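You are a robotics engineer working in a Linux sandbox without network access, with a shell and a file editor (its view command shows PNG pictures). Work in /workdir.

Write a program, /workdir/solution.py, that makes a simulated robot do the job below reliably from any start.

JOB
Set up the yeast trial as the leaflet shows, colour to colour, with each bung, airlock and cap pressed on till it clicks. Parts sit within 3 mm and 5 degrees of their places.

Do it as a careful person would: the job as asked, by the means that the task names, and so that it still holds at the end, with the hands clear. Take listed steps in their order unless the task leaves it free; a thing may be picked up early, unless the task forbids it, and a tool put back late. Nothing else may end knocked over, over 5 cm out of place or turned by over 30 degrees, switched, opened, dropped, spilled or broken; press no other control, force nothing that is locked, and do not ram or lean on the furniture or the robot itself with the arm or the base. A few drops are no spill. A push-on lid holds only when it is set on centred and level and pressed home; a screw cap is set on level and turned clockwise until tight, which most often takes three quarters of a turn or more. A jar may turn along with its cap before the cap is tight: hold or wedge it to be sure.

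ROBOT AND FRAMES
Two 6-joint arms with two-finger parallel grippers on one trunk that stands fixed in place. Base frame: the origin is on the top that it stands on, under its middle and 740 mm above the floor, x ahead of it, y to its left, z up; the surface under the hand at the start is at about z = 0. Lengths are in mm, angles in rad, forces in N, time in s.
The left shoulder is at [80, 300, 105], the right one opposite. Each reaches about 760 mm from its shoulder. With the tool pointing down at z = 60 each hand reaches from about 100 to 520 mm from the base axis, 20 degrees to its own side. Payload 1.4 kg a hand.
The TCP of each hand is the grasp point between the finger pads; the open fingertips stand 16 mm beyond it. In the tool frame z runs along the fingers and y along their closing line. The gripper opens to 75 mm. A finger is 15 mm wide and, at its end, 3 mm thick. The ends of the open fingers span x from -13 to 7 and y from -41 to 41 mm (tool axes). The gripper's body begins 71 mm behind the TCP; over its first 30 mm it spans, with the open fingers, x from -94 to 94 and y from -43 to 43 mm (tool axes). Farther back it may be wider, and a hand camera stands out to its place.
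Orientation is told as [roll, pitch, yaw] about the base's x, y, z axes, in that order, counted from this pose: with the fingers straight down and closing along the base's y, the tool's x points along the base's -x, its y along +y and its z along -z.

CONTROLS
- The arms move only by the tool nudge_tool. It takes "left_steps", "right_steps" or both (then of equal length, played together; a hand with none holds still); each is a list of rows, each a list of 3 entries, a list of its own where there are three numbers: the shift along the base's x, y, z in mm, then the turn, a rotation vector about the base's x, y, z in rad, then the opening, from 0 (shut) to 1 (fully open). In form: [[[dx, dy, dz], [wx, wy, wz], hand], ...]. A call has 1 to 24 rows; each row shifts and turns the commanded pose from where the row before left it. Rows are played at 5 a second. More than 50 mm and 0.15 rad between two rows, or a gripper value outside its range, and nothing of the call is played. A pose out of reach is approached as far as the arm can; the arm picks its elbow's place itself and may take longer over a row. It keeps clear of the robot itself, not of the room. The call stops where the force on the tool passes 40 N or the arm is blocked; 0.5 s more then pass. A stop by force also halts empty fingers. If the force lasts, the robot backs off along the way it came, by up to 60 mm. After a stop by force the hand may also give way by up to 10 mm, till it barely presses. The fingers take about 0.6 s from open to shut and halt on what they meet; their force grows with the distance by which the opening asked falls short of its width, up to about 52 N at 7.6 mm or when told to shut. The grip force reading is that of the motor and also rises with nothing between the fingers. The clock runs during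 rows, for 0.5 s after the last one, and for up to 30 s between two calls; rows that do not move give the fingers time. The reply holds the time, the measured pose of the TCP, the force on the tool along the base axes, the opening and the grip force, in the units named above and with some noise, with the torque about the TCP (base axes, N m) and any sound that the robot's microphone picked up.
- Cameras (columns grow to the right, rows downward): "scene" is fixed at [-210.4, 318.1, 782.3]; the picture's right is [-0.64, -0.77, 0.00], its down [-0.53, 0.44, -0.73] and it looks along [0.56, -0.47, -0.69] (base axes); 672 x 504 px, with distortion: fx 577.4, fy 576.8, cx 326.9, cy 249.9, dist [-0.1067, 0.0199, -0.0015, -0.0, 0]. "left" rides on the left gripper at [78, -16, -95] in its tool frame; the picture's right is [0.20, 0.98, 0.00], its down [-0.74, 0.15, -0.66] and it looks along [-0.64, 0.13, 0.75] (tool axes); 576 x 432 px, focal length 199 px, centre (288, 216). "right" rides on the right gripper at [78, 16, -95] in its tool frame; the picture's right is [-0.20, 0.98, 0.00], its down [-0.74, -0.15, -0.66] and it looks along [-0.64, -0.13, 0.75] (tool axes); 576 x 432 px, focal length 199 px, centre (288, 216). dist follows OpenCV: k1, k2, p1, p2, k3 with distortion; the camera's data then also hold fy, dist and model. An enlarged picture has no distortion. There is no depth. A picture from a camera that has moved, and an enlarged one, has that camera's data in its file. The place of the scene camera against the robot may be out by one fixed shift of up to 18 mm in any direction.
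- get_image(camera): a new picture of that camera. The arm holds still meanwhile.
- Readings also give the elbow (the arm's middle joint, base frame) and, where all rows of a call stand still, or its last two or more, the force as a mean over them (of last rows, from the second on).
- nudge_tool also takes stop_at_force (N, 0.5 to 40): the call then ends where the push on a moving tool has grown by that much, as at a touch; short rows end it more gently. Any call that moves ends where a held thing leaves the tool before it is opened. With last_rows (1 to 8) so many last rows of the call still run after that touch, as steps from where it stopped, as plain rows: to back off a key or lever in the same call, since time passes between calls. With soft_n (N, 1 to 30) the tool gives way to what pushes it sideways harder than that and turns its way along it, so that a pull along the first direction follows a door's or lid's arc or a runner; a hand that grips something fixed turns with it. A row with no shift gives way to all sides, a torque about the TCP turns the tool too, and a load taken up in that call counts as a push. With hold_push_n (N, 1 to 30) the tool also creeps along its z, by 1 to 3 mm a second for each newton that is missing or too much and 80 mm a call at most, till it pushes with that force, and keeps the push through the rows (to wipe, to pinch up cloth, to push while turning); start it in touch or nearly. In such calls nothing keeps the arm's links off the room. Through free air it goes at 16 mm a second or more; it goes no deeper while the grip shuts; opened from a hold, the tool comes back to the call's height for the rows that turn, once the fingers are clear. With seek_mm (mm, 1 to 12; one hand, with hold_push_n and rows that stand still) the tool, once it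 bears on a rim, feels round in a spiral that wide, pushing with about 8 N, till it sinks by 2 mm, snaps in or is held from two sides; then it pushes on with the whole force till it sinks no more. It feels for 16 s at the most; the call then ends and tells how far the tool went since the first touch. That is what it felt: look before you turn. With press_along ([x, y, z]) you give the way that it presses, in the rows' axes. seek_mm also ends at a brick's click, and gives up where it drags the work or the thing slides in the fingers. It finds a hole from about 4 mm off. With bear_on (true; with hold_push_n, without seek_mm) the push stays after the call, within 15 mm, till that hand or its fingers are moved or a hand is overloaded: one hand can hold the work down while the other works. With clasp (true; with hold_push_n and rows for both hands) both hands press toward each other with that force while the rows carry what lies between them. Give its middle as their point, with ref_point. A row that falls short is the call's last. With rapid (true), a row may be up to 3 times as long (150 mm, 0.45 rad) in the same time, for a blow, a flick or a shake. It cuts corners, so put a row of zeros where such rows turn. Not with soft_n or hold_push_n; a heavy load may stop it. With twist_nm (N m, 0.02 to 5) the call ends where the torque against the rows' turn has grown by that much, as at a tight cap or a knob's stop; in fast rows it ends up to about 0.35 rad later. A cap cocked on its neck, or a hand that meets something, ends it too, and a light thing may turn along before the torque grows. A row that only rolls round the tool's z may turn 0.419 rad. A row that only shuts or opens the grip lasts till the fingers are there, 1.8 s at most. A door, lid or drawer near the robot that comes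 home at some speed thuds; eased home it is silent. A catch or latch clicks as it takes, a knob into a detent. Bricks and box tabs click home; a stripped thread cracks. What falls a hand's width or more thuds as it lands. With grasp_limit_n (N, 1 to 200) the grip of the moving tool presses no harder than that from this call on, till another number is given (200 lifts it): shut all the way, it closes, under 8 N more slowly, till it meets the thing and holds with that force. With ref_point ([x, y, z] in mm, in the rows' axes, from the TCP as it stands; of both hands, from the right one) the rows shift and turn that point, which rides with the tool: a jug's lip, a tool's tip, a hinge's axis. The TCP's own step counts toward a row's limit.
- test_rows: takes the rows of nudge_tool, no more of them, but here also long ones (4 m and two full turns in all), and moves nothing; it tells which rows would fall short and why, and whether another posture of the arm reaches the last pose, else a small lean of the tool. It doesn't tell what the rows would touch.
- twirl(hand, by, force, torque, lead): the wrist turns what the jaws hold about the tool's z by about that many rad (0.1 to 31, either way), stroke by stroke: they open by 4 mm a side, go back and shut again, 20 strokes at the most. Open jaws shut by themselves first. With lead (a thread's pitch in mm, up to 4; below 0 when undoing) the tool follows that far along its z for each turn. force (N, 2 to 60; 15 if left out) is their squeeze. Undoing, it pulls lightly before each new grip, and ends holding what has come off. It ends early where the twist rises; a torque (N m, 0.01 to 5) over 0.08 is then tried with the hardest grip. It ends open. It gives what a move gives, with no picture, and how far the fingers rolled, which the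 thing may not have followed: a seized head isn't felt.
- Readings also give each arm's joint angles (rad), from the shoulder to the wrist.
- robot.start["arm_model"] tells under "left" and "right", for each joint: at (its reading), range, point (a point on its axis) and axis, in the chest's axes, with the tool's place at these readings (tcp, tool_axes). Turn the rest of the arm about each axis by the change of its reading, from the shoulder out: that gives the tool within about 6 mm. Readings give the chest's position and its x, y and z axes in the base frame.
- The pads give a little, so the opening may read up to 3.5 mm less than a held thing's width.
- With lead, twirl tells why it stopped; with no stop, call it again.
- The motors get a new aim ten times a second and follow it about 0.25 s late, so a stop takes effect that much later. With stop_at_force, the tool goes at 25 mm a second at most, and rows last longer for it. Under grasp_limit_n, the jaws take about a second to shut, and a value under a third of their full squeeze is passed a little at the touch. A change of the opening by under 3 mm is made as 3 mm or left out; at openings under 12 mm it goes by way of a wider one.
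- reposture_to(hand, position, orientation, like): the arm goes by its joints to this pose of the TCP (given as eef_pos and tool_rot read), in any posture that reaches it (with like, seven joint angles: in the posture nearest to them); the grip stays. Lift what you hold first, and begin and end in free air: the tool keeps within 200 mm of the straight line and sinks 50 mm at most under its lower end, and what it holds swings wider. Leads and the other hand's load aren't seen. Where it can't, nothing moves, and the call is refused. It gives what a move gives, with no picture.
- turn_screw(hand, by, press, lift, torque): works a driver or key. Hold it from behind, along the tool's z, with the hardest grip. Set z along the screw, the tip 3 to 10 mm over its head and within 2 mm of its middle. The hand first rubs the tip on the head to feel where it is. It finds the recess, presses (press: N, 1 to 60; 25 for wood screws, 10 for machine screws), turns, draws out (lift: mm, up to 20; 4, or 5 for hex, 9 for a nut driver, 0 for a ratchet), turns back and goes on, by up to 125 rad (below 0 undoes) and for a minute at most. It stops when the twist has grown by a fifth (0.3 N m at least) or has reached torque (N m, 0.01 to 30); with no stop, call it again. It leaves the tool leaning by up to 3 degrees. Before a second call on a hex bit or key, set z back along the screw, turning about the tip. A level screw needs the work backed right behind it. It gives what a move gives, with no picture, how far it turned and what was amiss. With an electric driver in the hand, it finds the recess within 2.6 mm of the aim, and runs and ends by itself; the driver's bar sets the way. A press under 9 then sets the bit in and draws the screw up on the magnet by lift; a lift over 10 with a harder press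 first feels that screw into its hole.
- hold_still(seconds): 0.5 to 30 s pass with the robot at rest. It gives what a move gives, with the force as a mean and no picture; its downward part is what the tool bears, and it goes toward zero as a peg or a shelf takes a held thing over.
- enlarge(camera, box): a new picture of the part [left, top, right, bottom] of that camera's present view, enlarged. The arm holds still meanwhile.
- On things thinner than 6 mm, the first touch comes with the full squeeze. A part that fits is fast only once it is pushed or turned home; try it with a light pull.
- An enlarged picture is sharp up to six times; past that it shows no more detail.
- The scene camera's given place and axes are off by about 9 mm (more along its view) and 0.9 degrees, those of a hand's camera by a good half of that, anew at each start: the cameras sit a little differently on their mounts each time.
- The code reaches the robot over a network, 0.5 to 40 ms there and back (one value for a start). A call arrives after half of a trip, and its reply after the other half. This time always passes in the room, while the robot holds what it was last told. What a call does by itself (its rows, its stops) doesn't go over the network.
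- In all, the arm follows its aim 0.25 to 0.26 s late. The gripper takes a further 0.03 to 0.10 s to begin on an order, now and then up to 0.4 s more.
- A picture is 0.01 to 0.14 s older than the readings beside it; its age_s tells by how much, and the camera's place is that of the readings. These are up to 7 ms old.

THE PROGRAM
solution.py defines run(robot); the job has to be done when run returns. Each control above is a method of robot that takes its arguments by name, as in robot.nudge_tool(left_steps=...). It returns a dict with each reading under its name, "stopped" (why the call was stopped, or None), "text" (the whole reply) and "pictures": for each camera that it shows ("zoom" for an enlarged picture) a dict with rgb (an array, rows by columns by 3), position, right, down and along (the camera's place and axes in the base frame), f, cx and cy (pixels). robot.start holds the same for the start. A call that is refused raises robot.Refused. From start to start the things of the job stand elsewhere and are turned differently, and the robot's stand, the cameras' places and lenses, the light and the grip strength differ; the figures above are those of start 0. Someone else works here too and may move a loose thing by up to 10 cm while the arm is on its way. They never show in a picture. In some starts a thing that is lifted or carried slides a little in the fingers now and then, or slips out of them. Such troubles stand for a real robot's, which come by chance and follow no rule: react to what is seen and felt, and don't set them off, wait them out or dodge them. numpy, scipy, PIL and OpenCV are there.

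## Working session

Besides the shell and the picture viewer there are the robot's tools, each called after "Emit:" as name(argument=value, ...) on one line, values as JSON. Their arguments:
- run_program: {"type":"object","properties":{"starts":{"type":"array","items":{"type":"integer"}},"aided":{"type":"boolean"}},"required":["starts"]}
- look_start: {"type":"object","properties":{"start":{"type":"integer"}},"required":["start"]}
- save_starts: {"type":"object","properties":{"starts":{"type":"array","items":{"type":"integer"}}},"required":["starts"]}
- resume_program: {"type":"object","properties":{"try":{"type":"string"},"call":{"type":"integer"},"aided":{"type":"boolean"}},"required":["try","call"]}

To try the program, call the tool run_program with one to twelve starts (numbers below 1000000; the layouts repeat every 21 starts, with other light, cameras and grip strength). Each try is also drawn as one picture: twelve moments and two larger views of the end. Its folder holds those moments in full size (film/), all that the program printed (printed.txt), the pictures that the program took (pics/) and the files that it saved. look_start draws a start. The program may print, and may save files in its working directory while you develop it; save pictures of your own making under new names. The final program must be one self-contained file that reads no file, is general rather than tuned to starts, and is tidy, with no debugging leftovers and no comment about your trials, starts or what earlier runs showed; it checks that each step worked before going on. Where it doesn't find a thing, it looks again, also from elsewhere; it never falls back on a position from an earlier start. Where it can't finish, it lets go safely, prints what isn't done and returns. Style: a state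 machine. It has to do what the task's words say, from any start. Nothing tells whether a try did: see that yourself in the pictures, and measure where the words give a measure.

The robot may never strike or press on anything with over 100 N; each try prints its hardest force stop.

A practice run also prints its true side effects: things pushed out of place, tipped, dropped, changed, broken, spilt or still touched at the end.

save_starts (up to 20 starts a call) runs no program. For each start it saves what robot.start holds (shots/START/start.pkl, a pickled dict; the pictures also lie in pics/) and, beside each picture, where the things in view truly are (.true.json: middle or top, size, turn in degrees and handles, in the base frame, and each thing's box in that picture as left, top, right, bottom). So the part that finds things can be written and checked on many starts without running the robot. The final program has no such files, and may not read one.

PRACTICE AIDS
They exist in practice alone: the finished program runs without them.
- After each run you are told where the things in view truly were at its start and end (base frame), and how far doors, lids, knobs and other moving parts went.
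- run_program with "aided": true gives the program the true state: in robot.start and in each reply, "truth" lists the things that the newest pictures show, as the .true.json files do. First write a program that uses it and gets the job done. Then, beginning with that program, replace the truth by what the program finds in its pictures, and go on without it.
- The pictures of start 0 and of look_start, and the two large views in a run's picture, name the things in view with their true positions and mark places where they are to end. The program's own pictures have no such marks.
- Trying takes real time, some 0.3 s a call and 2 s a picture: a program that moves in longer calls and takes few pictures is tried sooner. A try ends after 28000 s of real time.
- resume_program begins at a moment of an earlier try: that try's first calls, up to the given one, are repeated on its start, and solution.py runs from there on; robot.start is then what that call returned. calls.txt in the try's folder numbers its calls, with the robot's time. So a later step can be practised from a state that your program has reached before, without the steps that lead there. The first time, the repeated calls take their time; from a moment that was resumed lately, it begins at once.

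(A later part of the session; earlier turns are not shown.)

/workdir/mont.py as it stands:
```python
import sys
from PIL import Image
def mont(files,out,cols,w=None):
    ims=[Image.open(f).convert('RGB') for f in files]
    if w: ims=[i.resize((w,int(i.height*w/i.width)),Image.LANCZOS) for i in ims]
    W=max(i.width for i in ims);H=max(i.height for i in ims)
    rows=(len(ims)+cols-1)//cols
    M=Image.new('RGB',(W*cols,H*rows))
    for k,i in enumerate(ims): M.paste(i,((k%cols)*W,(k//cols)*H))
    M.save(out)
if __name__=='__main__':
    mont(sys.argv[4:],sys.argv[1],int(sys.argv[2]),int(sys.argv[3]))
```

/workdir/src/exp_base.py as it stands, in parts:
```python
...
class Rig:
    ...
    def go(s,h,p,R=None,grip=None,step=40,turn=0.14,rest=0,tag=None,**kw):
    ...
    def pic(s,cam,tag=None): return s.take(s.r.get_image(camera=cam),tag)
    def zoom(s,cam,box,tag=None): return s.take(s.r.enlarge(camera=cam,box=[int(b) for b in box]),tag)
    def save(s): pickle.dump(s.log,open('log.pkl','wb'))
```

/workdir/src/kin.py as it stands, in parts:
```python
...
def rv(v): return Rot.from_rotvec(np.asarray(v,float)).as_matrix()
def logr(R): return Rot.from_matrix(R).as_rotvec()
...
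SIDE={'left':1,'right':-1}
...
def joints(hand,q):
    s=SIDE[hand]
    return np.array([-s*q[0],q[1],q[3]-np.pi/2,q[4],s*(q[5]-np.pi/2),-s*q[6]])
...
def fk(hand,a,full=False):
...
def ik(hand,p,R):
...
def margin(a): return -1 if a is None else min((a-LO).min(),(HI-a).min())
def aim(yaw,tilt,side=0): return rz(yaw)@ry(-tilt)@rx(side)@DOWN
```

View /workdir/tmp/a.png

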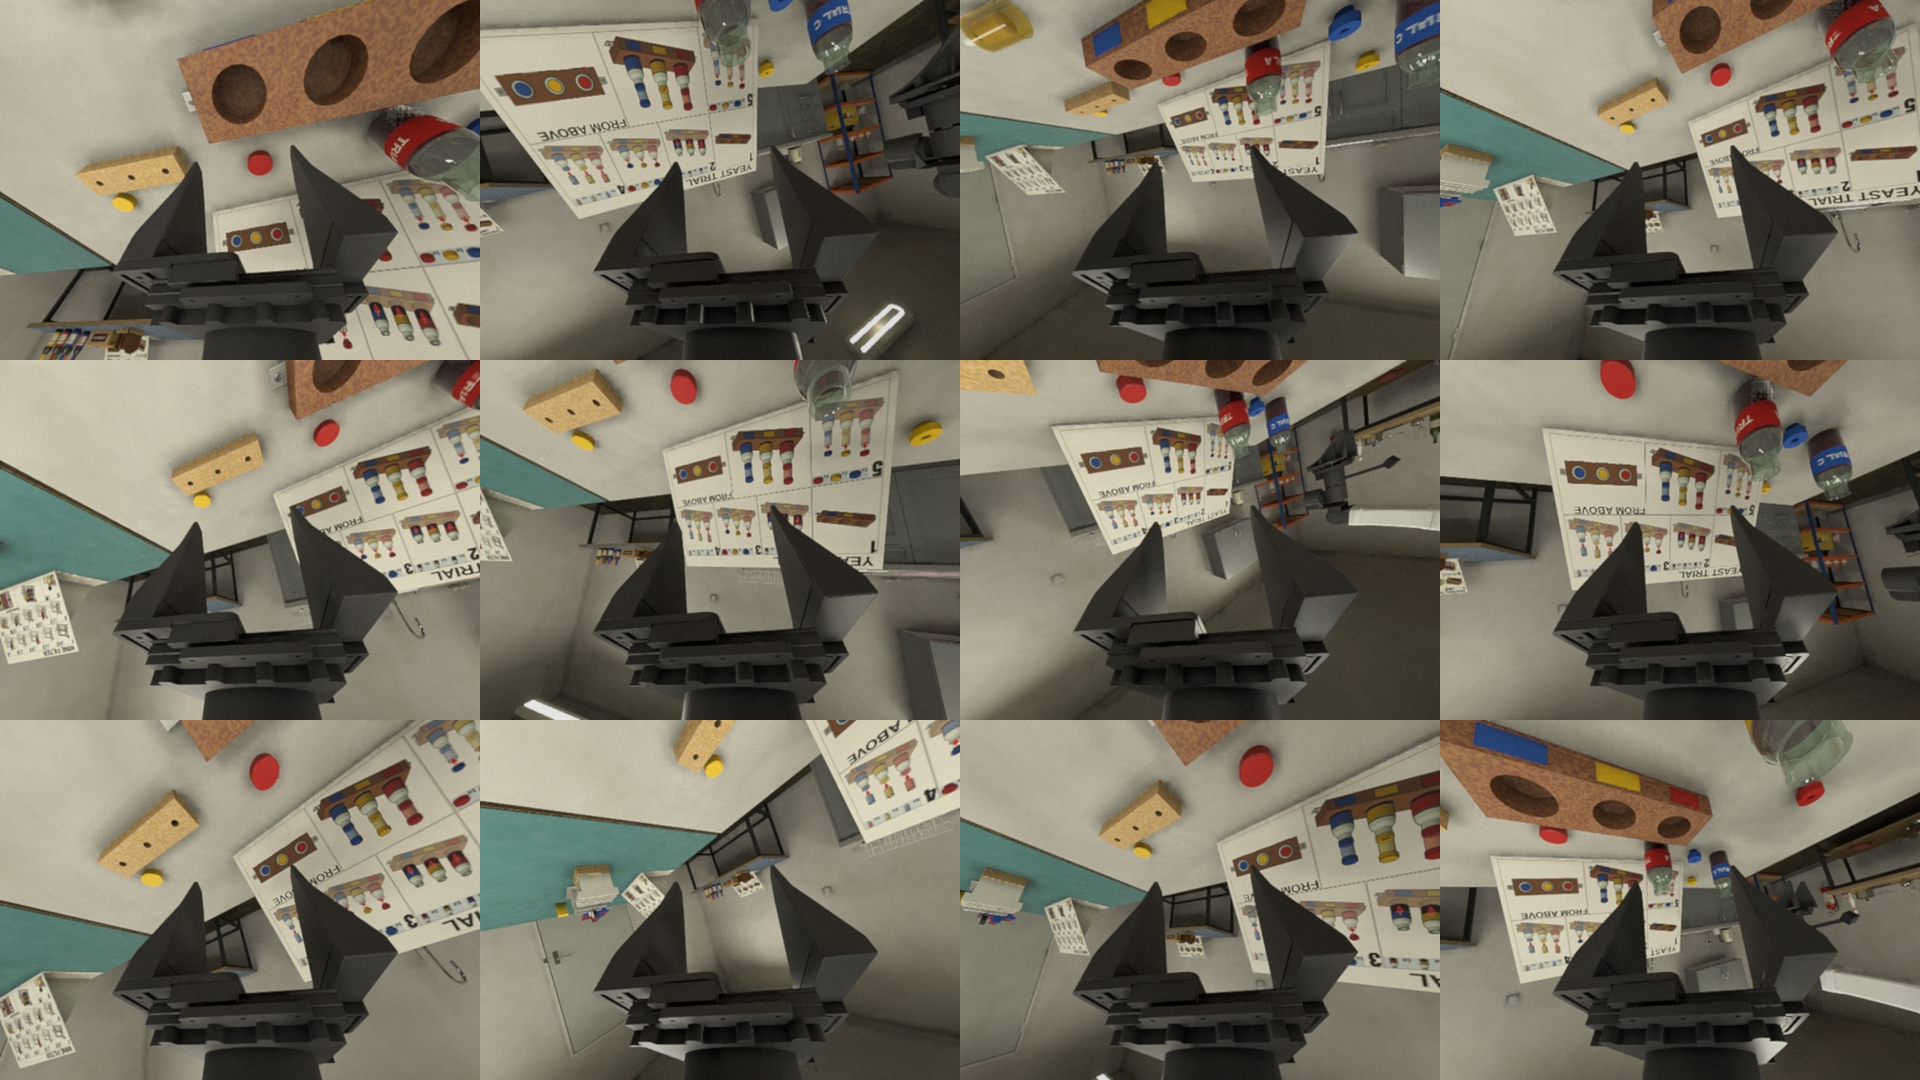

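```bash
cd /workdir; cat > sfm.py <<'E'
import sys,pickle,glob,json,cv2,numpy as np
sys.path.insert(0,'/workdir/src')
from kin import *
import scipy.sparse as sp, scipy.sparse.linalg as spl
np.set_printoptions(precision=2,suppress=True,linewidth=200)
def load(run,cam='right'):
    log=pickle.load(open(run+'/log.pkl','rb'))
    files=sorted(glob.glob(run+f'/pics/*_{cam}.png'))[1:]
    L=[l for l in log if cam in l['cams']]
    assert len(L)==len(files),(len(L),len(files))
    V=[]
    for l,f in zip(L,files):
        c=l['cams'][cam]
        V.append(dict(img=cv2.imread(f),p=c['position'],R=Rot.from_matrix(np.array([c['right'],c['down'],c['along']]).T).as_matrix(),st=l['state'],cmd=l['cmd'],f=c['f'],truth=l['r'].get('truth')))
    return V
def feats(V):
    st=np.array([cv2.cvtColor(v['img'],cv2.COLOR_BGR2GRAY) for v in V])
    m=(np.percentile(st,75,axis=0)<62).astype(np.uint8)
    m=cv2.morphologyEx(m,cv2.MORPH_CLOSE,np.ones((15,15)));m=cv2.dilate(m,np.ones((13,13)))
    cv2.imwrite('tmp/mask.png',m*255)
    sift=cv2.SIFT_create(2500,contrastThreshold=0.015,enable_precise_upscale=True)
    for v,g in zip(V,st):
        k,d=sift.detectAndCompute(g,(1-m)*255)
        v['uv']=np.array([x.pt for x in k]);d=np.sqrt(d/d.sum(1,keepdims=True));v['d']=d.astype(np.float32)
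        v['x']=(v['uv']+0.5-[288,216])/v['f']
def tracks(V):
    par={}
    def find(a):
        while par.setdefault(a,a)!=a: par[a]=par[par[a]];a=par[a]
        return a
    for i in range(len(V)):
        for j in range(i):
            a,b=V[i],V[j]
            if a['R'][:,2]@b['R'][:,2]<0.5: continue
            S=a['d']@b['d'].T;k=S.argmax(1);s1=S[np.arange(len(S)),k];back=S.argmax(0)
            S[np.arange(len(S)),k]=0;s2=S.max(1)
            ok=(np.sqrt(np.maximum(2-2*s1,0))<0.75*np.sqrt(2-2*s2))&(back[k]==np.arange(len(S)))
            ia=np.nonzero(ok)[0];ib=k[ia]
            if len(ia)<25: continue
            E,inl=cv2.findEssentialMat(a['x'][ia],b['x'][ib],np.eye(3),cv2.RANSAC,0.999,0.7/199)
            if inl is None or inl.sum()<25: continue
            for u,w in zip(ia[inl[:,0]>0],ib[inl[:,0]>0]): par[find((i,u))]=find((j,w))
    T={}
    for a in list(par): T.setdefault(find(a),[]).append(a)
    return [t for t in T.values() if len(t)>=4 and len({a[0] for a in t})==len(t)]
def skew(v):
    S=np.zeros(v.shape[:-1]+(3,3));S[...,0,1]=-v[...,2];S[...,0,2]=v[...,1];S[...,1,0]=v[...,2];S[...,1,2]=-v[...,0];S[...,2,0]=-v[...,1];S[...,2,1]=v[...,0];return S
def anchors(V):
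    out=[]
    for i,v in enumerate(V):
        hsv=cv2.cvtColor(v['img'],cv2.COLOR_BGR2HSV)
        for t in v['truth']:
            if 'cap' not in t['name'] and 'bung' not in t['name']: continue
            X=np.array(t['centre'])+[0,0,4 if 'bung' in t['name'] else 0];c=v['R'].T@(X-v['p'])
            if c[2]<50: continue
            uv=c[:2]/c[2]*199.1+[288,216];H=hsv[...,0].astype(int)
            m={'red':(H<7)|(H>172),'yellow':(H>17)&(H<30),'blue':(H>100)&(H<120)}[t['name'].split()[0]]&(hsv[...,1]>170)
            n,lab,st,cen=cv2.connectedComponentsWithStats(m.astype(np.uint8))
            r=20*199/c[2]
            for k in range(1,n):
                if np.linalg.norm(cen[k]-uv)<25 and 0.5<st[k,4]/(np.pi*r*r)<1.3 and st[k,4]>0.65*st[k,2]*st[k,3] and st[k,0]>0 and st[k,1]>0 and st[k,0]+st[k,2]<576: out.append((i,X,(cen[k]+.5-[288,216])/199.1))
    return out
def ba(V,T,A):
    n=len(V);P=np.array([v['p'] for v in V]);R=np.array([v['R'] for v in V]);P0=P.copy();R0=R.copy()
    vi=np.array([a[0] for t in T for a in t]);pi=np.array([k for k,t in enumerate(T) for a in t]);x=np.array([V[a[0]]['x'][a[1]] for t in T for a in t])
    m=len(T)
    d=np.einsum('nij,nj->ni',R[vi],np.c_[x,np.ones(len(x))]);d/=np.linalg.norm(d,axis=1)[:,None]
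    M=np.eye(3)-d[:,:,None]*d[:,None];H=np.zeros((m,3,3));b=np.zeros((m,3));np.add.at(H,pi,M);np.add.at(b,pi,np.einsum('nij,nj->ni',M,P[vi]))
    X=np.linalg.solve(H+1e-6*np.eye(3),b[...,None])[...,0]
    dep=np.einsum('ni,ni->n',X[pi]-P[vi],d);bad=np.zeros(m,bool);bad[pi[dep<60]]=True
    for k in np.nonzero(bad)[0]: j=np.nonzero(pi==k)[0][0];X[k]=P[vi[j]]+d[j]*1500
    na=len(A);vi=np.r_[vi,[a[0] for a in A]];pi=np.r_[pi,m+np.arange(na)];x=np.r_[x,[a[2] for a in A]];X=np.r_[X,[a[1] for a in A]];m+=na
    K=np.zeros(2)
    for it in range(40):
        c=np.einsum('nji,nj->ni',R[vi],X[pi]-P[vi]);z=np.maximum(c[:,2],20);u=c[:,:2]/z[:,None];r2=(u*u).sum(1)[:,None]
        e=(u*(1+K[0]+K[1]*r2)-x)*199.1;en=np.linalg.norm(e,axis=1);sc=max(0.5,10*0.8**it);w=1/(1+(en/sc)**2);w[c[:,2]<20]=0
        Jc=np.zeros((len(u),2,3));Jc[:,0,0]=Jc[:,1,1]=1/z;Jc[:,:,2]=-u/z[:,None];Jc*=199.1
        Jx=Jc@R[vi].transpose(0,2,1);Jp=np.concatenate([-Jx,Jx@skew(X[pi]-P[vi])],2);Jk=np.stack([u,u*r2],2)*199.1*(it>15)
        N=len(u);rows=np.arange(2*N).reshape(N,2,1);sw=np.sqrt(w)[:,None,None]
        def mk(J,cols,nc): return sp.csr_matrix(((J*sw).ravel(),(np.broadcast_to(rows,J.shape).ravel(),np.broadcast_to(cols,J.shape).ravel())),shape=(2*N,nc))
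        Jcam=sp.hstack([mk(Jp,vi[:,None,None]*6+np.arange(6),6*n),mk(Jk,np.arange(2),2)]).tocsr();Jpt=mk(Jx,pi[:,None,None]*3+np.arange(3),3*m);ew=(e*sw[:,0]).ravel()
        Hp=np.zeros((m,3,3));np.add.at(Hp,pi,w[:,None,None]*Jx.transpose(0,2,1)@Jx);Hp+=np.eye(3)*(1e-7+1e-4*np.trace(Hp,axis1=1,axis2=2))[:,None,None];Hp[m-na:]+=np.eye(3)*1e6
        Hi=sp.bsr_matrix((np.linalg.inv(Hp),np.arange(m),np.arange(m+1))).tocsr()
        W=(Jcam.T@Jpt).tocsr();pw=np.r_[np.tile([1/100**2]*3+[1/0.5**2]*3,n),1,1]
        dev=np.r_[np.c_[P-P0,Rot.from_matrix(R@R0.transpose(0,2,1)).as_rotvec()].ravel(),K]
        S=(Jcam.T@Jcam-W@Hi@W.T).toarray()+np.diag(pw);gp=Jpt.T@ew
        dc=-np.linalg.solve(S,Jcam.T@ew-W@(Hi@gp)+pw*dev);dx=-Hi@(gp+W.T@dc)
        K+=dc[-2:];dc=dc[:-2].reshape(n,6);P+=dc[:,:3];R=Rot.from_rotvec(dc[:,3:]).as_matrix()@R;X+=dx.reshape(m,3)
    print('med',np.median(en),'inl',(en<1).mean(),'anch',na,np.median(en[-na:]),'K',K*100)
    cnt=np.bincount(vi[en<1],minlength=n);cov=np.sqrt(np.diag(np.linalg.inv(S)))[:-2].reshape(n,6)*0.3
    return P,R,cnt,X,cov
if __name__=='__main__':
    for run in sys.argv[1:]:
        V=load(run);feats(V);T=tracks(V);print(len(T));A=anchors(V)
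        P,R,cnt,X,cov=ba(V,T,A)
        for v,p,r,c,s in zip(V,P,R,cnt,cov): v.update(tp=p,tR=r,cnt=c,cov=s);[v.pop(k) for k in('img','d')]
        pickle.dump((V,X),open(run+'/sfm.pkl','wb'))
        for v in V[:14]:
            t=v['R'].T@(np.array(v['st']['right_eef_pos'])-v['p'])
            print(v['cnt'],joints('right',v['st']['right_joint angles']),'cam',v['tp']-v['p'],'tcp',v['tp']+v['tR']@t-v['st']['right_eef_pos'],np.degrees(logr(v['tR']@v['R'].T)))
E
time python3 sfm.py runs/004_start0 runs/004_start21 runs/004_start42
```

```text
2268
med 0.298755675425934 inl 0.8381557527700467 anch 114 0.3281743073714681 K [-0.   -0.02]
262 [ 0.26 -0.19  0.19  0.63  0.25 -0.07] cam [ 1.48 -0.83 -5.12] tcp [  2.25  -2.18 -10.69] [-1.38  2.25 -0.73]
286 [ 1.1  -0.33  0.33  1.28 -0.91  1.21] cam [ 3.6  -7.36 -8.13] tcp [ 3.28 -7.98 -6.82] [-2.5   0.36 -0.45]
397 [ 0.04 -0.25 -0.06  1.34 -0.19  0.24] cam [ 0.1  -1.36 -3.83] tcp [-1.76 -2.75 -7.13] [-0.45  1.98 -0.58]
286 [-0.5   0.15 -0.33  1.41  0.19 -0.31] cam [ 1.51  0.32 -1.78] tcp [-0.96 -0.05 -5.72] [ 0.82  1.97 -0.7 ]
211 [ 0.41  0.27 -0.61  1.41 -0.39  0.38] cam [ 1.1  -1.99 -3.4 ] tcp [-0.19 -3.7  -6.12] [-1.48  1.8  -0.44]
153 [-0.71 -0.28  0.31  1.32  1.09 -1.24] cam [ 1.33  2.88 -3.53] tcp [ 2.81  1.14 -5.29] [ 1.2   1.73 -0.7 ]
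165 [ 0.11 -0.04  0.    0.94  0.21 -0.34] cam [ 1.06 -0.   -3.14] tcp [ 0.57 -1.52 -7.75] [-0.99  1.97 -0.54]
251 [-0.24  0.28 -0.38  1.27  0.16  0.11] cam [ 1.27 -0.81 -1.84] tcp [-1.57 -1.34 -5.93] [ 0.24  2.26 -0.46]
126 [-0.65 -0.38  0.09  0.97  0.12  0.1 ] cam [ 0.77  0.17 -5.14] tcp [ -0.71  -1.   -10.69] [ 2.07  1.6  -0.89]
165 [ 0.07  0.1  -0.08  1.1  -0.35  0.37] cam [ 0.67 -2.29 -2.42] tcp [-1.36 -3.3  -5.5 ] [-0.32  2.07 -0.47]
253 [ 0.48 -0.55  0.46  0.99  0.16 -0.12] cam [ 1.48 -3.21 -5.19] tcp [  1.62  -5.81 -10.38] [-2.24  1.54 -0.83]
110 [-0.24 -0.15  0.12  1.27 -0.36  0.32] cam [ 0.38 -0.84 -2.29] tcp [-2.09 -0.94 -5.43] [ 0.59  1.86 -0.52]
30 [-0.18 -0.34  0.23  1.49 -0.64  0.88] cam [ 1.56 -1.3  -5.13] tcp [-0.88 -1.31 -6.84] [ 0.56  1.58 -0.81]
212 [ 1.04 -0.81  0.62  1.04 -0.6   0.5 ] cam [ 4.04 -6.53 -7.52] tcp [ 4.29 -8.13 -9.14] [-2.53  0.38 -0.77]
2580
med 0.2671492463849089 inl 0.8675083116182946 anch 81 0.2602164929643479 K [ 0.01 -0.01]
260 [ 0.26 -0.19  0.19  0.62  0.25 -0.06] cam [-5.33 -0.83 -9.75] tcp [ -4.71  -1.83 -15.02] [-0.79  2.33 -0.54]
344 [ 1.11 -0.31  0.3   1.31 -0.91  1.23] cam [  0.22  -3.7  -13.17] tcp [  0.08  -3.83 -11.41] [-2.09 -0.01 -0.17]
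473 [ 0.04 -0.26 -0.07  1.35 -0.19  0.24] cam [-3.84  2.61 -6.65] tcp [-5.61  1.32 -9.8 ] [ 0.02  1.67 -0.7 ]
339 [-0.51  0.15 -0.34  1.41  0.2  -0.33] cam [-3.6   4.57 -3.53] tcp [-5.83  4.68 -7.29] [ 1.37  1.71 -0.77]
205 [ 0.41  0.26 -0.57  1.38 -0.4   0.38] cam [-3.81  0.6  -6.84] tcp [-5.01 -0.94 -9.41] [-0.94  1.58 -0.51]
183 [-0.71 -0.28  0.32  1.31  1.09 -1.25] cam [-4.18  3.17 -9.15] tcp [ -3.05   1.86 -10.59] [ 1.75  1.89 -0.35]
219 [ 0.12 -0.04  0.01  0.93  0.2  -0.33] cam [-5.93 -1.61 -6.74] tcp [ -6.46  -2.95 -11.19] [-0.4   2.1  -0.58]
312 [-0.24  0.28 -0.37  1.27  0.16  0.12] cam [-2.86  4.66 -2.27] tcp [-5.46  4.49 -6.18] [ 0.67  2.   -0.54]
126 [-0.65 -0.39  0.09  0.97  0.12  0.1 ] cam [ 1.67  7.31 -9.08] tcp [  0.79   6.69 -14.33] [ 2.31  1.15 -0.52]
228 [ 0.07  0.11 -0.1   1.11 -0.35  0.37] cam [-2.89  3.11 -5.56] tcp [-4.64  2.41 -8.42] [ 0.06  1.67 -0.45]
324 [ 0.48 -0.54  0.45  0.99  0.16 -0.12] cam [-5.51 -4.85 -7.94] tcp [ -5.58  -7.01 -12.83] [-1.65  1.72 -0.74]
166 [-0.25 -0.14  0.11  1.27 -0.36  0.32] cam [-1.55  5.19 -4.6 ] tcp [-3.59  5.41 -7.72] [ 0.93  1.37 -0.51]
37 [-0.19 -0.34  0.22  1.49 -0.64  0.88] cam [ 1.66  3.62 -7.09] tcp [ 0.03  3.75 -8.81] [ 0.64  1.1  -0.52]
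201 [ 1.02 -0.81  0.63  1.02 -0.58  0.48] cam [ -1.74  -5.5  -12.66] tcp [ -1.57  -6.59 -14.46] [-2.12  0.53 -0.51]
2381
med 0.28631421054412254 inl 0.853267211201867 anch 100 0.3106313077564199 K [-0.03 -0.02]
248 [ 0.26 -0.2   0.19  0.62  0.26 -0.07] cam [-1.54 -3.39 -0.37] tcp [-0.26 -6.13 -5.88] [-1.29  2.27 -1.43]
305 [ 1.11 -0.32  0.31  1.3  -0.91  1.22] cam [ 1.07 -5.71 -3.52] tcp [ 0.26 -7.4  -1.74] [-2.48  0.14 -1.  ]
387 [ 0.04 -0.25 -0.07  1.34 -0.19  0.24] cam [-0.24 -0.64  1.96] tcp [-2.61 -3.44 -0.89] [-0.62  1.82 -1.27]
324 [-0.5   0.15 -0.35  1.42  0.19 -0.31] cam [ 1.44 -0.7   4.05] tcp [-1.26 -2.46  0.33] [ 0.64  1.88 -1.35]
203 [ 0.41  0.26 -0.57  1.38 -0.4   0.38] cam [ 0.18 -0.8   2.44] tcp [-1.34 -3.67  0.23] [-1.58  1.61 -1.  ]
159 [-0.71 -0.29  0.33  1.3   1.09 -1.24] cam [-1.46  0.47  0.98] tcp [ 0.63 -2.26 -0.9 ] [ 1.25  1.81 -1.24]
181 [ 0.11 -0.04  0.01  0.93  0.21 -0.34] cam [-0.67 -0.64  2.1 ] tcp [-0.73 -3.24 -2.32] [-0.97  1.89 -1.09]
289 [-0.24  0.29 -0.38  1.28  0.16  0.12] cam [ 1.97 -1.96  4.41] tcp [-1.21 -3.6   0.47] [ 0.02  2.26 -0.96]
126 [-0.66 -0.39  0.1   0.97  0.13  0.09] cam [-1.62  0.8   0.02] tcp [-3.96 -1.3  -5.35] [ 2.07  1.46 -1.48]
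187 [ 0.07  0.11 -0.09  1.11 -0.35  0.38] cam [ 0.47 -1.15  3.07] tcp [-2.1  -3.19  0.55] [-0.52  1.91 -1.01]
286 [ 0.48 -0.54  0.46  0.98  0.17 -0.12] cam [ 0.24 -3.97  0.26] tcp [ 1.16 -7.89 -4.74] [-2.24  1.45 -1.55]
145 [-0.24 -0.14  0.11  1.27 -0.36  0.32] cam [0.88 0.12 3.48] tcp [-2.34 -0.8   0.88] [ 0.36  1.73 -1.06]
38 [-0.18 -0.34  0.23  1.49 -0.65  0.88] cam [1.33 0.74 0.88] tcp [-2.16  0.46 -0.29] [ 0.33  1.5  -1.32]
258 [ 1.03 -0.81  0.62  1.03 -0.59  0.5 ] cam [ 0.63 -6.41 -2.61] tcp [ 1.03 -9.22 -3.72] [-2.34  0.2  -1.33]
real	3m24.321s
user	6m11.814s
sys	0m2.355s
```

```bash
cd /workdir; cat > fitm.py <<'E'
import sys,pickle,numpy as np
sys.path.insert(0,'/workdir/src')
from kin import *
np.set_printoptions(precision=2,suppress=True,linewidth=220)
def skew(v): return np.array([[0,-v[2],v[1]],[v[2],0,-v[0]],[-v[1],v[0],0]])
def grav(h,a):
    p,R,P,A=fk(h,a,True)
    ms=[(1,1.5,(P[1]+P[2])/2),(2,1.0,(P[2]+P[3])/2),(3,0.45,P[4]+R[:,2]*0),(4,0.4,P[4]+R[:,2]*20),(5,0.7,P[4]+R[:,2]*75),(5,0.08,p+R@[70,16,-100])]
    return np.array([sum(A[j]@np.cross((c-P[j])/1000,[0,0,-9.81*m]) for k,m,c in ms if k>=j) for j in range(6)])
def rows(V,h='right'):
    out=[];prev=None
    for v in V:
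        a=joints(h,v['st'][h+'_joint angles']);p,R,P,A=fk(h,a,True)
        J=np.array([np.r_[np.cross(A[j],v['p']-P[j]),A[j]] for j in range(6)]).T
        ac=ik(h,*v['cmd'][h])
        e=np.r_[v['tp']-v['p'],logr(v['tR']@v['R'].T)]
        out.append(dict(a=a,J=J,e=e,tau=grav(h,a),mv=np.zeros(6) if prev is None else a-prev,lag=ac-a,R=R,p=v['p'],cnt=v['cnt'],cov=v['cov'],P=P,A=A));prev=a
    return [o for o in out if o['cnt']>80]
def blocks(o):
    J=o['J'];R=o['R'];B={}
    B['off']=J*np.radians(1)
    B['mount_p']=np.r_[R,np.zeros((3,3))];B['mount_r']=np.r_[np.zeros((3,3)),R]*np.radians(1)
    B['base_p']=np.r_[np.eye(3),np.zeros((3,3))];B['base_r']=np.r_[-skew(o['p']-o['P'][0]),np.eye(3)][:,:2]*np.radians(1)
    B['scale']=np.r_[o['p']-o['P'][0],0,0,0][:,None]/100
    B['comp']=(J*o['tau'])[:,1:]*np.radians(1)
    B['lash_g']=(J*np.tanh(o['tau']/0.05))[:,3:]*np.radians(1)
    B['lash_m']=J*np.sign(o['mv'])*np.radians(1)
    B['gain']=J*o['a']*np.radians(1)
    B['lag']=J*o['lag']
    B['sin']=J*np.sin(o['a'])*np.radians(1);B['cos']=J*np.cos(o['a'])*np.radians(1)
    return B
def fit(O,names,show=True):
    W=np.array([1/.5]*3+[1/np.radians(.08)]*3)
    A=np.concatenate([np.hstack([blocks(o)[n] for n in names])*W[:,None] for o in O]);b=np.concatenate([o['e']*W for o in O])
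    x=np.linalg.solve(A.T@A+np.eye(A.shape[1])/25,A.T@b);res=(b-A@x).reshape(-1,6)/W
    print(names,'rms',res[:,:3].std(0),np.degrees(res[:,3:].std(0)))
    k=0
    if show:
      for n in names:
        m=blocks(O[0])[n].shape[1];print('    ',n,x[k:k+m],end='');k+=m
      print()
    return res
if __name__=='__main__':
  for run in sys.argv[1:]:
    V,X=pickle.load(open(run+'/sfm.pkl','rb'));O=rows(V);print(run,len(O),np.median([o['cov'] for o in O],0)*[1,1,1,57,57,57])
    base=['off','mount_p','mount_r','base_p','base_r','scale']
    fit(O,base);fit(O,base+['comp']);fit(O,base+['comp','lash_g']);fit(O,base+['comp','lash_g','lash_m']);r=fit(O,base+['comp','lash_g','lash_m','gain','lag'])
E
python3 fitm.py runs/004_start0 runs/004_start21 runs/004_start42
```

```text
runs/004_start0 67 [0.23 0.23 0.26 0.02 0.04 0.02]
['off', 'mount_p', 'mount_r', 'base_p', 'base_r', 'scale'] rms [0.31 0.34 0.28] [0.11 0.12 0.17]
     off [ 0.16  0.78  0.07  2.02 -0.28  0.11]     mount_p [-1.43 -0.83  0.49]     mount_r [0.39 0.68 0.44]     base_p [ 7.33 -1.53 -6.74]     base_r [-0.23 -1.42]     scale [0.3]
['off', 'mount_p', 'mount_r', 'base_p', 'base_r', 'scale', 'comp'] rms [0.29 0.31 0.28] [0.07 0.07 0.12]
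     off [ 0.15  0.61 -0.23  1.9  -0.29 -0.16]     mount_p [-1.23 -0.18  1.81]     mount_r [0.4  0.46 0.68]     base_p [ 7.69 -1.25 -4.59]     base_r [-0.15 -1.51]     scale [0.22]     comp [0.04 0.1  0.15 1.17 0.61]
['off', 'mount_p', 'mount_r', 'base_p', 'base_r', 'scale', 'comp', 'lash_g'] rms [0.28 0.31 0.28] [0.06 0.07 0.12]
     off [ 0.14  0.61 -0.25  0.93 -0.29 -0.2 ]     mount_p [-1.24 -0.08  1.76]     mount_r [0.4  0.47 0.72]     base_p [ 7.68 -1.26 -4.66]     base_r [-0.15 -1.51]     scale [0.22]     comp [0.04 0.1  0.14 0.69 1.38]     lash_g [ 0.97  0.1  -0.06]
['off', 'mount_p', 'mount_r', 'base_p', 'base_r', 'scale', 'comp', 'lash_g', 'lash_m'] rms [0.28 0.31 0.27] [0.05 0.07 0.09]
     off [ 0.15  0.58 -0.24  0.89 -0.29 -0.31]     mount_p [-1.21  0.11  1.66]     mount_r [0.4  0.52 0.82]     base_p [ 7.66 -1.23 -4.67]     base_r [-0.15 -1.48]     scale [0.22]     comp [0.04 0.1  0.11 0.35 0.67]     lash_g [0.99 0.08 0.01]     lash_m [ 0.02 -0.01 -0.   -0.02 -0.08 -0.05]
['off', 'mount_p', 'mount_r', 'base_p', 'base_r', 'scale', 'comp', 'lash_g', 'lash_m', 'gain', 'lag'] rms [0.27 0.31 0.24] [0.04 0.06 0.08]
     off [ 0.11  1.47 -1.42  1.28 -0.27 -0.29]     mount_p [-1.41 -0.06  1.91]     mount_r [0.4  0.48 0.78]     base_p [ 7.77 -1.19 -6.9 ]     base_r [-0.14 -1.48]     scale [0.6]     comp [-0.13  0.25 -0.08  0.12  0.82]     lash_g [1.56 0.07 0.05]     lash_m [-0.02 -0.    0.   -0.01 -0.05 -0.02]     gain [ 0.12  1.22 -0.24 -0.3  -0.12  0.05]     lag [-0.1  -0.06 -0.03 -0.03 -0.09 -0.09]
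runs/004_start21 68 [0.26 0.28 0.27 0.03 0.04 0.03]
['off', 'mount_p', 'mount_r', 'base_p', 'base_r', 'scale'] rms [0.36 0.34 0.32] [0.11 0.12 0.17]
     off [ 0.26  0.76  0.07  2.04 -0.27  1.22]     mount_p [ 5.51  1.81 -1.44]     mount_r [ 0.    0.43 -0.37]     base_p [ 8.66 -3.48 -6.82]     base_r [-0.18 -1.35]     scale [0.04]
['off', 'mount_p', 'mount_r', 'base_p', 'base_r', 'scale', 'comp'] rms [0.31 0.3  0.3 ] [0.06 0.08 0.12]
     off [ 0.24  0.58 -0.04  1.85 -0.28  0.84]     mount_p [ 5.74  2.67 -0.07]     mount_r [ 0.02  0.2  -0.02]     base_p [ 9.03 -3.2  -4.42]     base_r [-0.11 -1.44]     scale [-0.05]     comp [0.04 0.08 0.19 1.18 0.13]
['off', 'mount_p', 'mount_r', 'base_p', 'base_r', 'scale', 'comp', 'lash_g'] rms [0.3 0.3 0.3] [0.05 0.07 0.12]
     off [ 0.24  0.58 -0.06  0.87 -0.28  0.9 ]     mount_p [ 5.76  2.55 -0.12]     mount_r [ 0.01  0.22 -0.09]     base_p [ 9.02 -3.22 -4.49]     base_r [-0.11 -1.44]     scale [-0.05]     comp [0.04 0.08 0.19 0.66 1.01]     lash_g [ 0.98  0.1  -0.06]
['off', 'mount_p', 'mount_r', 'base_p', 'base_r', 'scale', 'comp', 'lash_g', 'lash_m'] rms [0.28 0.27 0.3 ] [0.04 0.07 0.09]
     off [ 0.25  0.55 -0.04  0.84 -0.28  0.84]     mount_p [ 5.79  2.67 -0.23]     mount_r [ 0.02  0.26 -0.02]     base_p [ 8.94 -3.22 -4.51]     base_r [-0.11 -1.42]     scale [-0.03]     comp [0.04 0.08 0.16 0.31 0.37]     lash_g [0.98 0.09 0.  ]     lash_m [ 0.01 -0.01 -0.01 -0.02 -0.09 -0.05]
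['off', 'mount_p', 'mount_r', 'base_p', 'base_r', 'scale', 'comp', 'lash_g', 'lash_m', 'gain', 'lag'] rms [0.28 0.29 0.28] [0.04 0.06 0.07]
     off [ 0.21  1.25 -0.71  1.02 -0.27  0.81]     mount_p [6.01 2.65 0.16]     mount_r [ 0.01  0.26 -0.02]     base_p [ 9.13 -3.16 -5.2 ]     base_r [-0.1  -1.41]     scale [0.07]     comp [-0.08  0.15  0.06 -0.05  0.7 ]     lash_g [1.34 0.07 0.02]     lash_m [-0.02 -0.02 -0.01 -0.02 -0.07 -0.02]     gain [ 0.1   0.99 -0.02 -0.18 -0.15  0.01]     lag [-0.06 -0.01 -0.   -0.02 -0.06 -0.08]
runs/004_start42 68 [0.23 0.23 0.26 0.02 0.04 0.02]
['off', 'mount_p', 'mount_r', 'base_p', 'base_r', 'scale'] rms [0.3  0.39 0.33] [0.12 0.14 0.19]
     off [ 0.08  0.78  0.11  1.97 -0.3   0.24]     mount_p [-3.94 -0.65 -5.05]     mount_r [0.69 0.57 0.69]     base_p [ 6.84 -1.72 -7.22]     base_r [-0.28 -1.45]     scale [0.46]
['off', 'mount_p', 'mount_r', 'base_p', 'base_r', 'scale', 'comp'] rms [0.29 0.35 0.33] [0.07 0.09 0.13]
     off [ 0.07  0.59 -0.03  1.76 -0.31  0.01]     mount_p [-3.63 -0.12 -3.56]     mount_r [0.71 0.33 0.88]     base_p [ 7.22 -1.41 -4.63]     base_r [-0.2  -1.54]     scale [0.37]     comp [0.04 0.08 0.21 1.25 0.13]
['off', 'mount_p', 'mount_r', 'base_p', 'base_r', 'scale', 'comp', 'lash_g'] rms [0.28 0.34 0.33] [0.07 0.09 0.13]
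     off [ 0.06  0.59 -0.05  0.89 -0.31  0.07]     mount_p [-3.61 -0.22 -3.61]     mount_r [0.7  0.35 0.82]     base_p [ 7.21 -1.42 -4.7 ]     base_r [-0.2  -1.54]     scale [0.37]     comp [0.04 0.09 0.2  0.74 2.08]     lash_g [ 0.87  0.1  -0.12]
['off', 'mount_p', 'mount_r', 'base_p', 'base_r', 'scale', 'comp', 'lash_g', 'lash_m'] rms [0.26 0.32 0.31] [0.06 0.08 0.09]
     off [ 0.07  0.55 -0.08  0.88 -0.31 -0.05]     mount_p [-3.6  -0.01 -3.8 ]     mount_r [0.71 0.4  0.94]     base_p [ 7.11 -1.41 -4.85]     base_r [-0.2  -1.51]     scale [0.41]     comp [0.04 0.09 0.15 0.31 1.06]     lash_g [ 0.85  0.09 -0.02]     lash_m [ 0.01 -0.02 -0.01 -0.03 -0.1  -0.08]
['off', 'mount_p', 'mount_r', 'base_p', 'base_r', 'scale', 'comp', 'lash_g', 'lash_m', 'gain', 'lag'] rms [0.23 0.32 0.27] [0.05 0.06 0.08]
     off [ 0.03  1.58 -1.15  1.43 -0.28 -0.08]     mount_p [-3.69 -0.12 -3.33]     mount_r [0.71 0.34 0.93]     base_p [ 7.28 -1.41 -7.08]     base_r [-0.2  -1.51]     scale [0.81]     comp [-0.15  0.21 -0.12 -0.22  1.32]     lash_g [1.62 0.08 0.04]     lash_m [-0.02 -0.02 -0.02 -0.02 -0.04 -0.02]     gain [ 0.1   1.42 -0.23 -0.47 -0.31  0.06]     lag [-0.11 -0.04 -0.03 -0.04 -0.14 -0.13]
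```

```bash
cd /workdir; cat > src/e3.py <<'E'
def run(robot):
    g=Rig(robot);rng=np.random.default_rng(int(robot.start['pictures']['scene']['position'][2]))
    for h in ('right','left'):
        s=SIDE[h]
        g.go(h,g.cmd[h][0]+[0,0,40],aim(0,np.radians(12)))
        g.go(h,[380,300*s,230],aim(0,np.radians(25)))
        n=0
        while n<50:
            az=rng.uniform(-0.9,1.0)*s;r=rng.uniform(160,680);z=rng.uniform(150,300)
            t=np.radians(rng.choice([rng.uniform(-10,30),rng.uniform(10,80)]));yaw=az+rng.uniform(-1.9,1.9)*rng.choice([0.3,1]);side=rng.uniform(-.3,.3)
            p=np.array([60+r*np.cos(az),300*s+r*np.sin(az),z]);R=aim(yaw,t,side)
            p0,R0=g.cmd[h];w=logr(R@R0.T);ok=True
            if R[:,2]@np.array([1,0,0])*0+(R@[-.64,0,.75])[1]*s>0.75: continue
            for u in np.linspace(0.1,1,10):
                pu=p0+(p-p0)*u;Ru=rv(w*u)@R0
                if margin(ik(h,pu,Ru))<0.03: ok=False;break
                for q in (pu,pu+Ru@[78,0,-95],pu+Ru@[-44,0,-100]):
                    if q[2]<165 or (q[0]>450 and -560<q[1]<340) or abs(q[1])>800 or q[1]*s<60: ok=False
            if not ok: continue
            g.go(h,p,R,rest=2);g.pic(h,'cal');n+=1
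        g.go(h,[380,300*s,230],aim(0,np.radians(25)))
    g.go('left',[290,150,250],aim(np.radians(-80),np.radians(48)))
    for yaw,gr in ((-5,1),(85,1),(-95,1),(85,0),(40,0.5)):
        g.go('right',[300,-260,160],aim(np.radians(yaw),0),grip=gr,rest=4)
        g.zoom('left',[170,110,410,290],'geo')
    for gr in (1,.8,.6,.4,0):
        g.go('right',[300,-260,200],aim(0,0.4),grip=gr,rest=4)
        g.zoom('right',[210,140,390,275],'tips')
    g.save()
E
cat src/kin.py src/exp_base.py src/e3.py > solution.py
```

```text
(no output)
```

Emit:
run_program(starts=[2,12,14,17], aided=true)

```text
start 2: the program ran to its end; ended at 290 s after 229 calls; force stops 0; side effects: none; picture: runs/005_start2/film.png
truly, at the start (base frame, mm): red trial bottle middle [456.0, -10.0, 64.0], turned -45.0 degrees; yellow trial bottle middle [250.0, -185.0, 64.0], turned 119.0 degrees; blue trial bottle middle [214.0, -46.0, 64.0], turned 63.0 degrees; red bung middle [326.0, 342.0, 14.0], turned -154.0 degrees; red airlock middle [196.0, -400.0, 17.0], turned -99.0 degrees; red dust cap middle [574.0, -419.0, 8.0], turned 177.0 degrees; yellow bung middle [151.0, 36.0, 14.0], turned 180.0 degrees; yellow airlock middle [517.0, -249.0, 17.0], turned -86.0 degrees; yellow dust cap middle [341.0, -312.0, 8.0], turned 80.0 degrees; blue bung middle [456.0, 152.0, 14.0], turned -135.0 degrees; blue airlock middle [489.0, -135.0, 17.0], turned 29.0 degrees; blue dust cap middle [317.0, -436.0, 8.0], turned 72.0 degrees; airlock stand middle [450.0, -390.0, 14.0], turned -90.0 degrees; leaflet middle [676.0, -121.0, 133.0], turned -90.0 degrees
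truly, at the end (base frame, mm): red trial bottle middle [456.0, -10.0, 64.0], turned -45.0 degrees; yellow trial bottle middle [250.0, -185.0, 64.0], turned 119.0 degrees; blue trial bottle middle [214.0, -46.0, 64.0], turned 63.0 degrees; red bung middle [326.0, 342.0, 14.0], turned -154.0 degrees; red airlock middle [196.0, -400.0, 17.0], turned -99.0 degrees; red dust cap middle [574.0, -419.0, 8.0], turned 177.0 degrees; yellow bung middle [151.0, 36.0, 14.0], turned 180.0 degrees; yellow airlock middle [517.0, -249.0, 17.0], turned -86.0 degrees; yellow dust cap middle [341.0, -312.0, 8.0], turned 80.0 degrees; blue bung middle [456.0, 152.0, 14.0], turned -135.0 degrees; blue dust cap middle [317.0, -436.0, 8.0], turned 72.0 degrees; airlock stand middle [450.0, -390.0, 14.0], turned -90.0 degrees; leaflet middle [676.0, -121.0, 133.0], turned -90.0 degrees

start 12: the program ran to its end; ended at 295 s after 229 calls; force stops 0; side effects: none; picture: runs/005_start12/film.png
truly, at the start (base frame, mm): red trial bottle middle [331.0, 31.0, 64.0], turned -38.0 degrees; yellow trial bottle middle [480.0, -86.0, 64.0], turned 168.0 degrees; blue trial bottle middle [304.0, 136.0, 64.0], turned -135.0 degrees; red bung middle [254.0, -40.0, 14.0], turned 5.0 degrees; red airlock middle [343.0, -649.0, 17.0], turned 17.0 degrees; red dust cap middle [471.0, -287.0, 8.0], turned -90.0 degrees; yellow bung middle [251.0, -356.0, 14.0], turned 16.0 degrees; yellow airlock middle [365.0, -438.0, 17.0], turned 46.0 degrees; yellow dust cap middle [532.0, -444.0, 8.0], turned -54.0 degrees; blue bung middle [190.0, 57.0, 14.0], turned 60.0 degrees; blue airlock middle [173.0, -524.0, 17.0], turned -59.0 degrees; blue dust cap middle [460.0,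 -348.0, 8.0], turned -10.0 degrees; airlock stand middle [450.0, -490.0, 14.0], turned -90.0 degrees; leaflet middle [650.0, -168.0, 133.0], turned -91.0 degrees
truly, at the end (base frame, mm): red trial bottle middle [331.0, 31.0, 64.0], turned -38.0 degrees; yellow trial bottle middle [480.0, -86.0, 64.0], turned 168.0 degrees; blue trial bottle middle [304.0, 136.0, 64.0], turned -135.0 degrees; red bung middle [254.0, -40.0, 14.0], turned 5.0 degrees; red airlock middle [343.0, -649.0, 17.0], turned 17.0 degrees; red dust cap middle [471.0, -287.0, 8.0], turned -90.0 degrees; yellow bung middle [251.0, -356.0, 14.0], turned 16.0 degrees; yellow airlock middle [365.0, -438.0, 17.0], turned 46.0 degrees; yellow dust cap middle [532.0, -444.0, 8.0], turned -54.0 degrees; blue bung middle [190.0, 57.0, 14.0], turned 60.0 degrees; blue airlock middle [173.0, -524.0, 17.0], turned -59.0 degrees; blue dust cap middle [460.0, -348.0, 8.0], turned -10.0 degrees; airlock stand middle [450.0, -490.0, 14.0], turned -90.0 degrees; leaflet middle [650.0, -168.0, 133.0], turned -91.0 degrees

start 14: the program ran to its end; ended at 295 s after 229 calls; force stops 0; side effects: none; picture: runs/005_start14/film.png
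truly, at the start (base frame, mm): red trial bottle middle [296.0, -161.0, 64.0], turned 119.0 degrees; yellow trial bottle middle [655.0, 77.0, 64.0], turned 174.0 degrees; blue trial bottle middle [534.0, 64.0, 64.0], turned 16.0 degrees; red bung middle [249.0, 87.0, 14.0], turned -175.0 degrees; red airlock middle [517.0, -496.0, 17.0], turned 91.0 degrees; red dust cap middle [383.0, -691.0, 8.0], turned -47.0 degrees; yellow bung middle [368.0, 51.0, 14.0], turned -174.0 degrees; yellow airlock middle [203.0, -571.0, 17.0], turned 147.0 degrees; yellow dust cap middle [111.0, -434.0, 8.0], turned -124.0 degrees; blue bung middle [391.0, 172.0, 14.0], turned 131.0 degrees; blue airlock middle [228.0, -286.0, 17.0], turned 118.0 degrees; blue dust cap middle [492.0, -248.0, 8.0], turned 13.0 degrees; airlock stand middle [450.0, -490.0, 14.0], turned -90.0 degrees; leaflet middle [657.0, -204.0, 133.0], turned -85.0 degrees
truly, at the end (base frame, mm): red trial bottle middle [296.0, -161.0, 64.0], turned 119.0 degrees; yellow trial bottle middle [655.0, 77.0, 64.0], turned 174.0 degrees; blue trial bottle middle [534.0, 64.0, 64.0], turned 16.0 degrees; red bung middle [249.0, 87.0, 14.0], turned -175.0 degrees; red airlock middle [517.0, -496.0, 17.0], turned 91.0 degrees; red dust cap middle [383.0, -691.0, 8.0], turned -47.0 degrees; yellow bung middle [368.0, 51.0, 14.0], turned -174.0 degrees; yellow airlock middle [203.0, -571.0, 17.0], turned 147.0 degrees; yellow dust cap middle [111.0, -434.0, 8.0], turned -124.0 degrees; blue bung middle [391.0, 172.0, 14.0], turned 131.0 degrees; blue airlock middle [228.0, -286.0, 17.0], turned 118.0 degrees; blue dust cap middle [492.0, -248.0, 8.0], turned 13.0 degrees; airlock stand middle [450.0, -490.0, 14.0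], turned -90.0 degrees; leaflet middle [657.0, -204.0, 133.0], turned -85.0 degrees

start 17: the program ran to its end; ended at 292 s after 229 calls; force stops 0; side effects: none; picture: runs/005_start17/film.png
truly, at the start (base frame, mm): red trial bottle middle [131.0, -61.0, 64.0], turned 109.0 degrees; yellow trial bottle middle [579.0, 97.0, 64.0], turned 177.0 degrees; blue trial bottle middle [368.0, 166.0, 64.0], turned -6.0 degrees; red bung middle [232.0, 38.0, 14.0], turned 144.0 degrees; red airlock middle [280.0, -604.0, 17.0], turned -176.0 degrees; red dust cap middle [383.0, -652.0, 8.0], turned -35.0 degrees; yellow bung middle [367.0, 36.0, 14.0], turned -126.0 degrees; yellow airlock middle [253.0, -433.0, 17.0], turned -41.0 degrees; yellow dust cap middle [153.0, -538.0, 8.0], turned -28.0 degrees; blue bung middle [79.0, 133.0, 14.0], turned 152.0 degrees; blue airlock middle [435.0, -264.0, 17.0], turned 62.0 degrees; blue dust cap middle [197.0, -175.0, 8.0], turned -37.0 degrees; airlock stand middle [400.0, -490.0, 14.0], turned -90.0 degrees; leaflet middle [629.0, -173.0, 133.0], turned -89.0 degrees
truly, at the end (base frame, mm): red trial bottle middle [131.0, -61.0, 64.0], turned 109.0 degrees; yellow trial bottle middle [579.0, 97.0, 64.0], turned 177.0 degrees; blue trial bottle middle [368.0, 166.0, 64.0], turned -6.0 degrees; red bung middle [232.0, 38.0, 14.0], turned 144.0 degrees; red airlock middle [280.0, -604.0, 17.0], turned -176.0 degrees; red dust cap middle [383.0, -652.0, 8.0], turned -35.0 degrees; yellow bung middle [367.0, 36.0, 14.0], turned -126.0 degrees; yellow airlock middle [253.0, -433.0, 17.0], turned -41.0 degrees; blue bung middle [79.0, 133.0, 14.0], turned 152.0 degrees; blue airlock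 middle [435.0, -264.0, 17.0], turned 62.0 degrees; blue dust cap middle [197.0, -175.0, 8.0], turned -37.0 degrees; airlock stand middle [400.0, -490.0, 14.0], turned -90.0 degrees; leaflet middle [629.0, -173.0, 133.0], turned -89.0 degrees
```

```bash
cd /workdir; ls runs; d=$(ls -d runs/* | tail -1); python3 mont.py tmp/a.png 3 0 $(ls $d/pics/*zoom.png | head -6)
```

```text
002_start0
003_start0
004_start0
004_start21
004_start42
005_start12
005_start14
005_start17
005_start2
```

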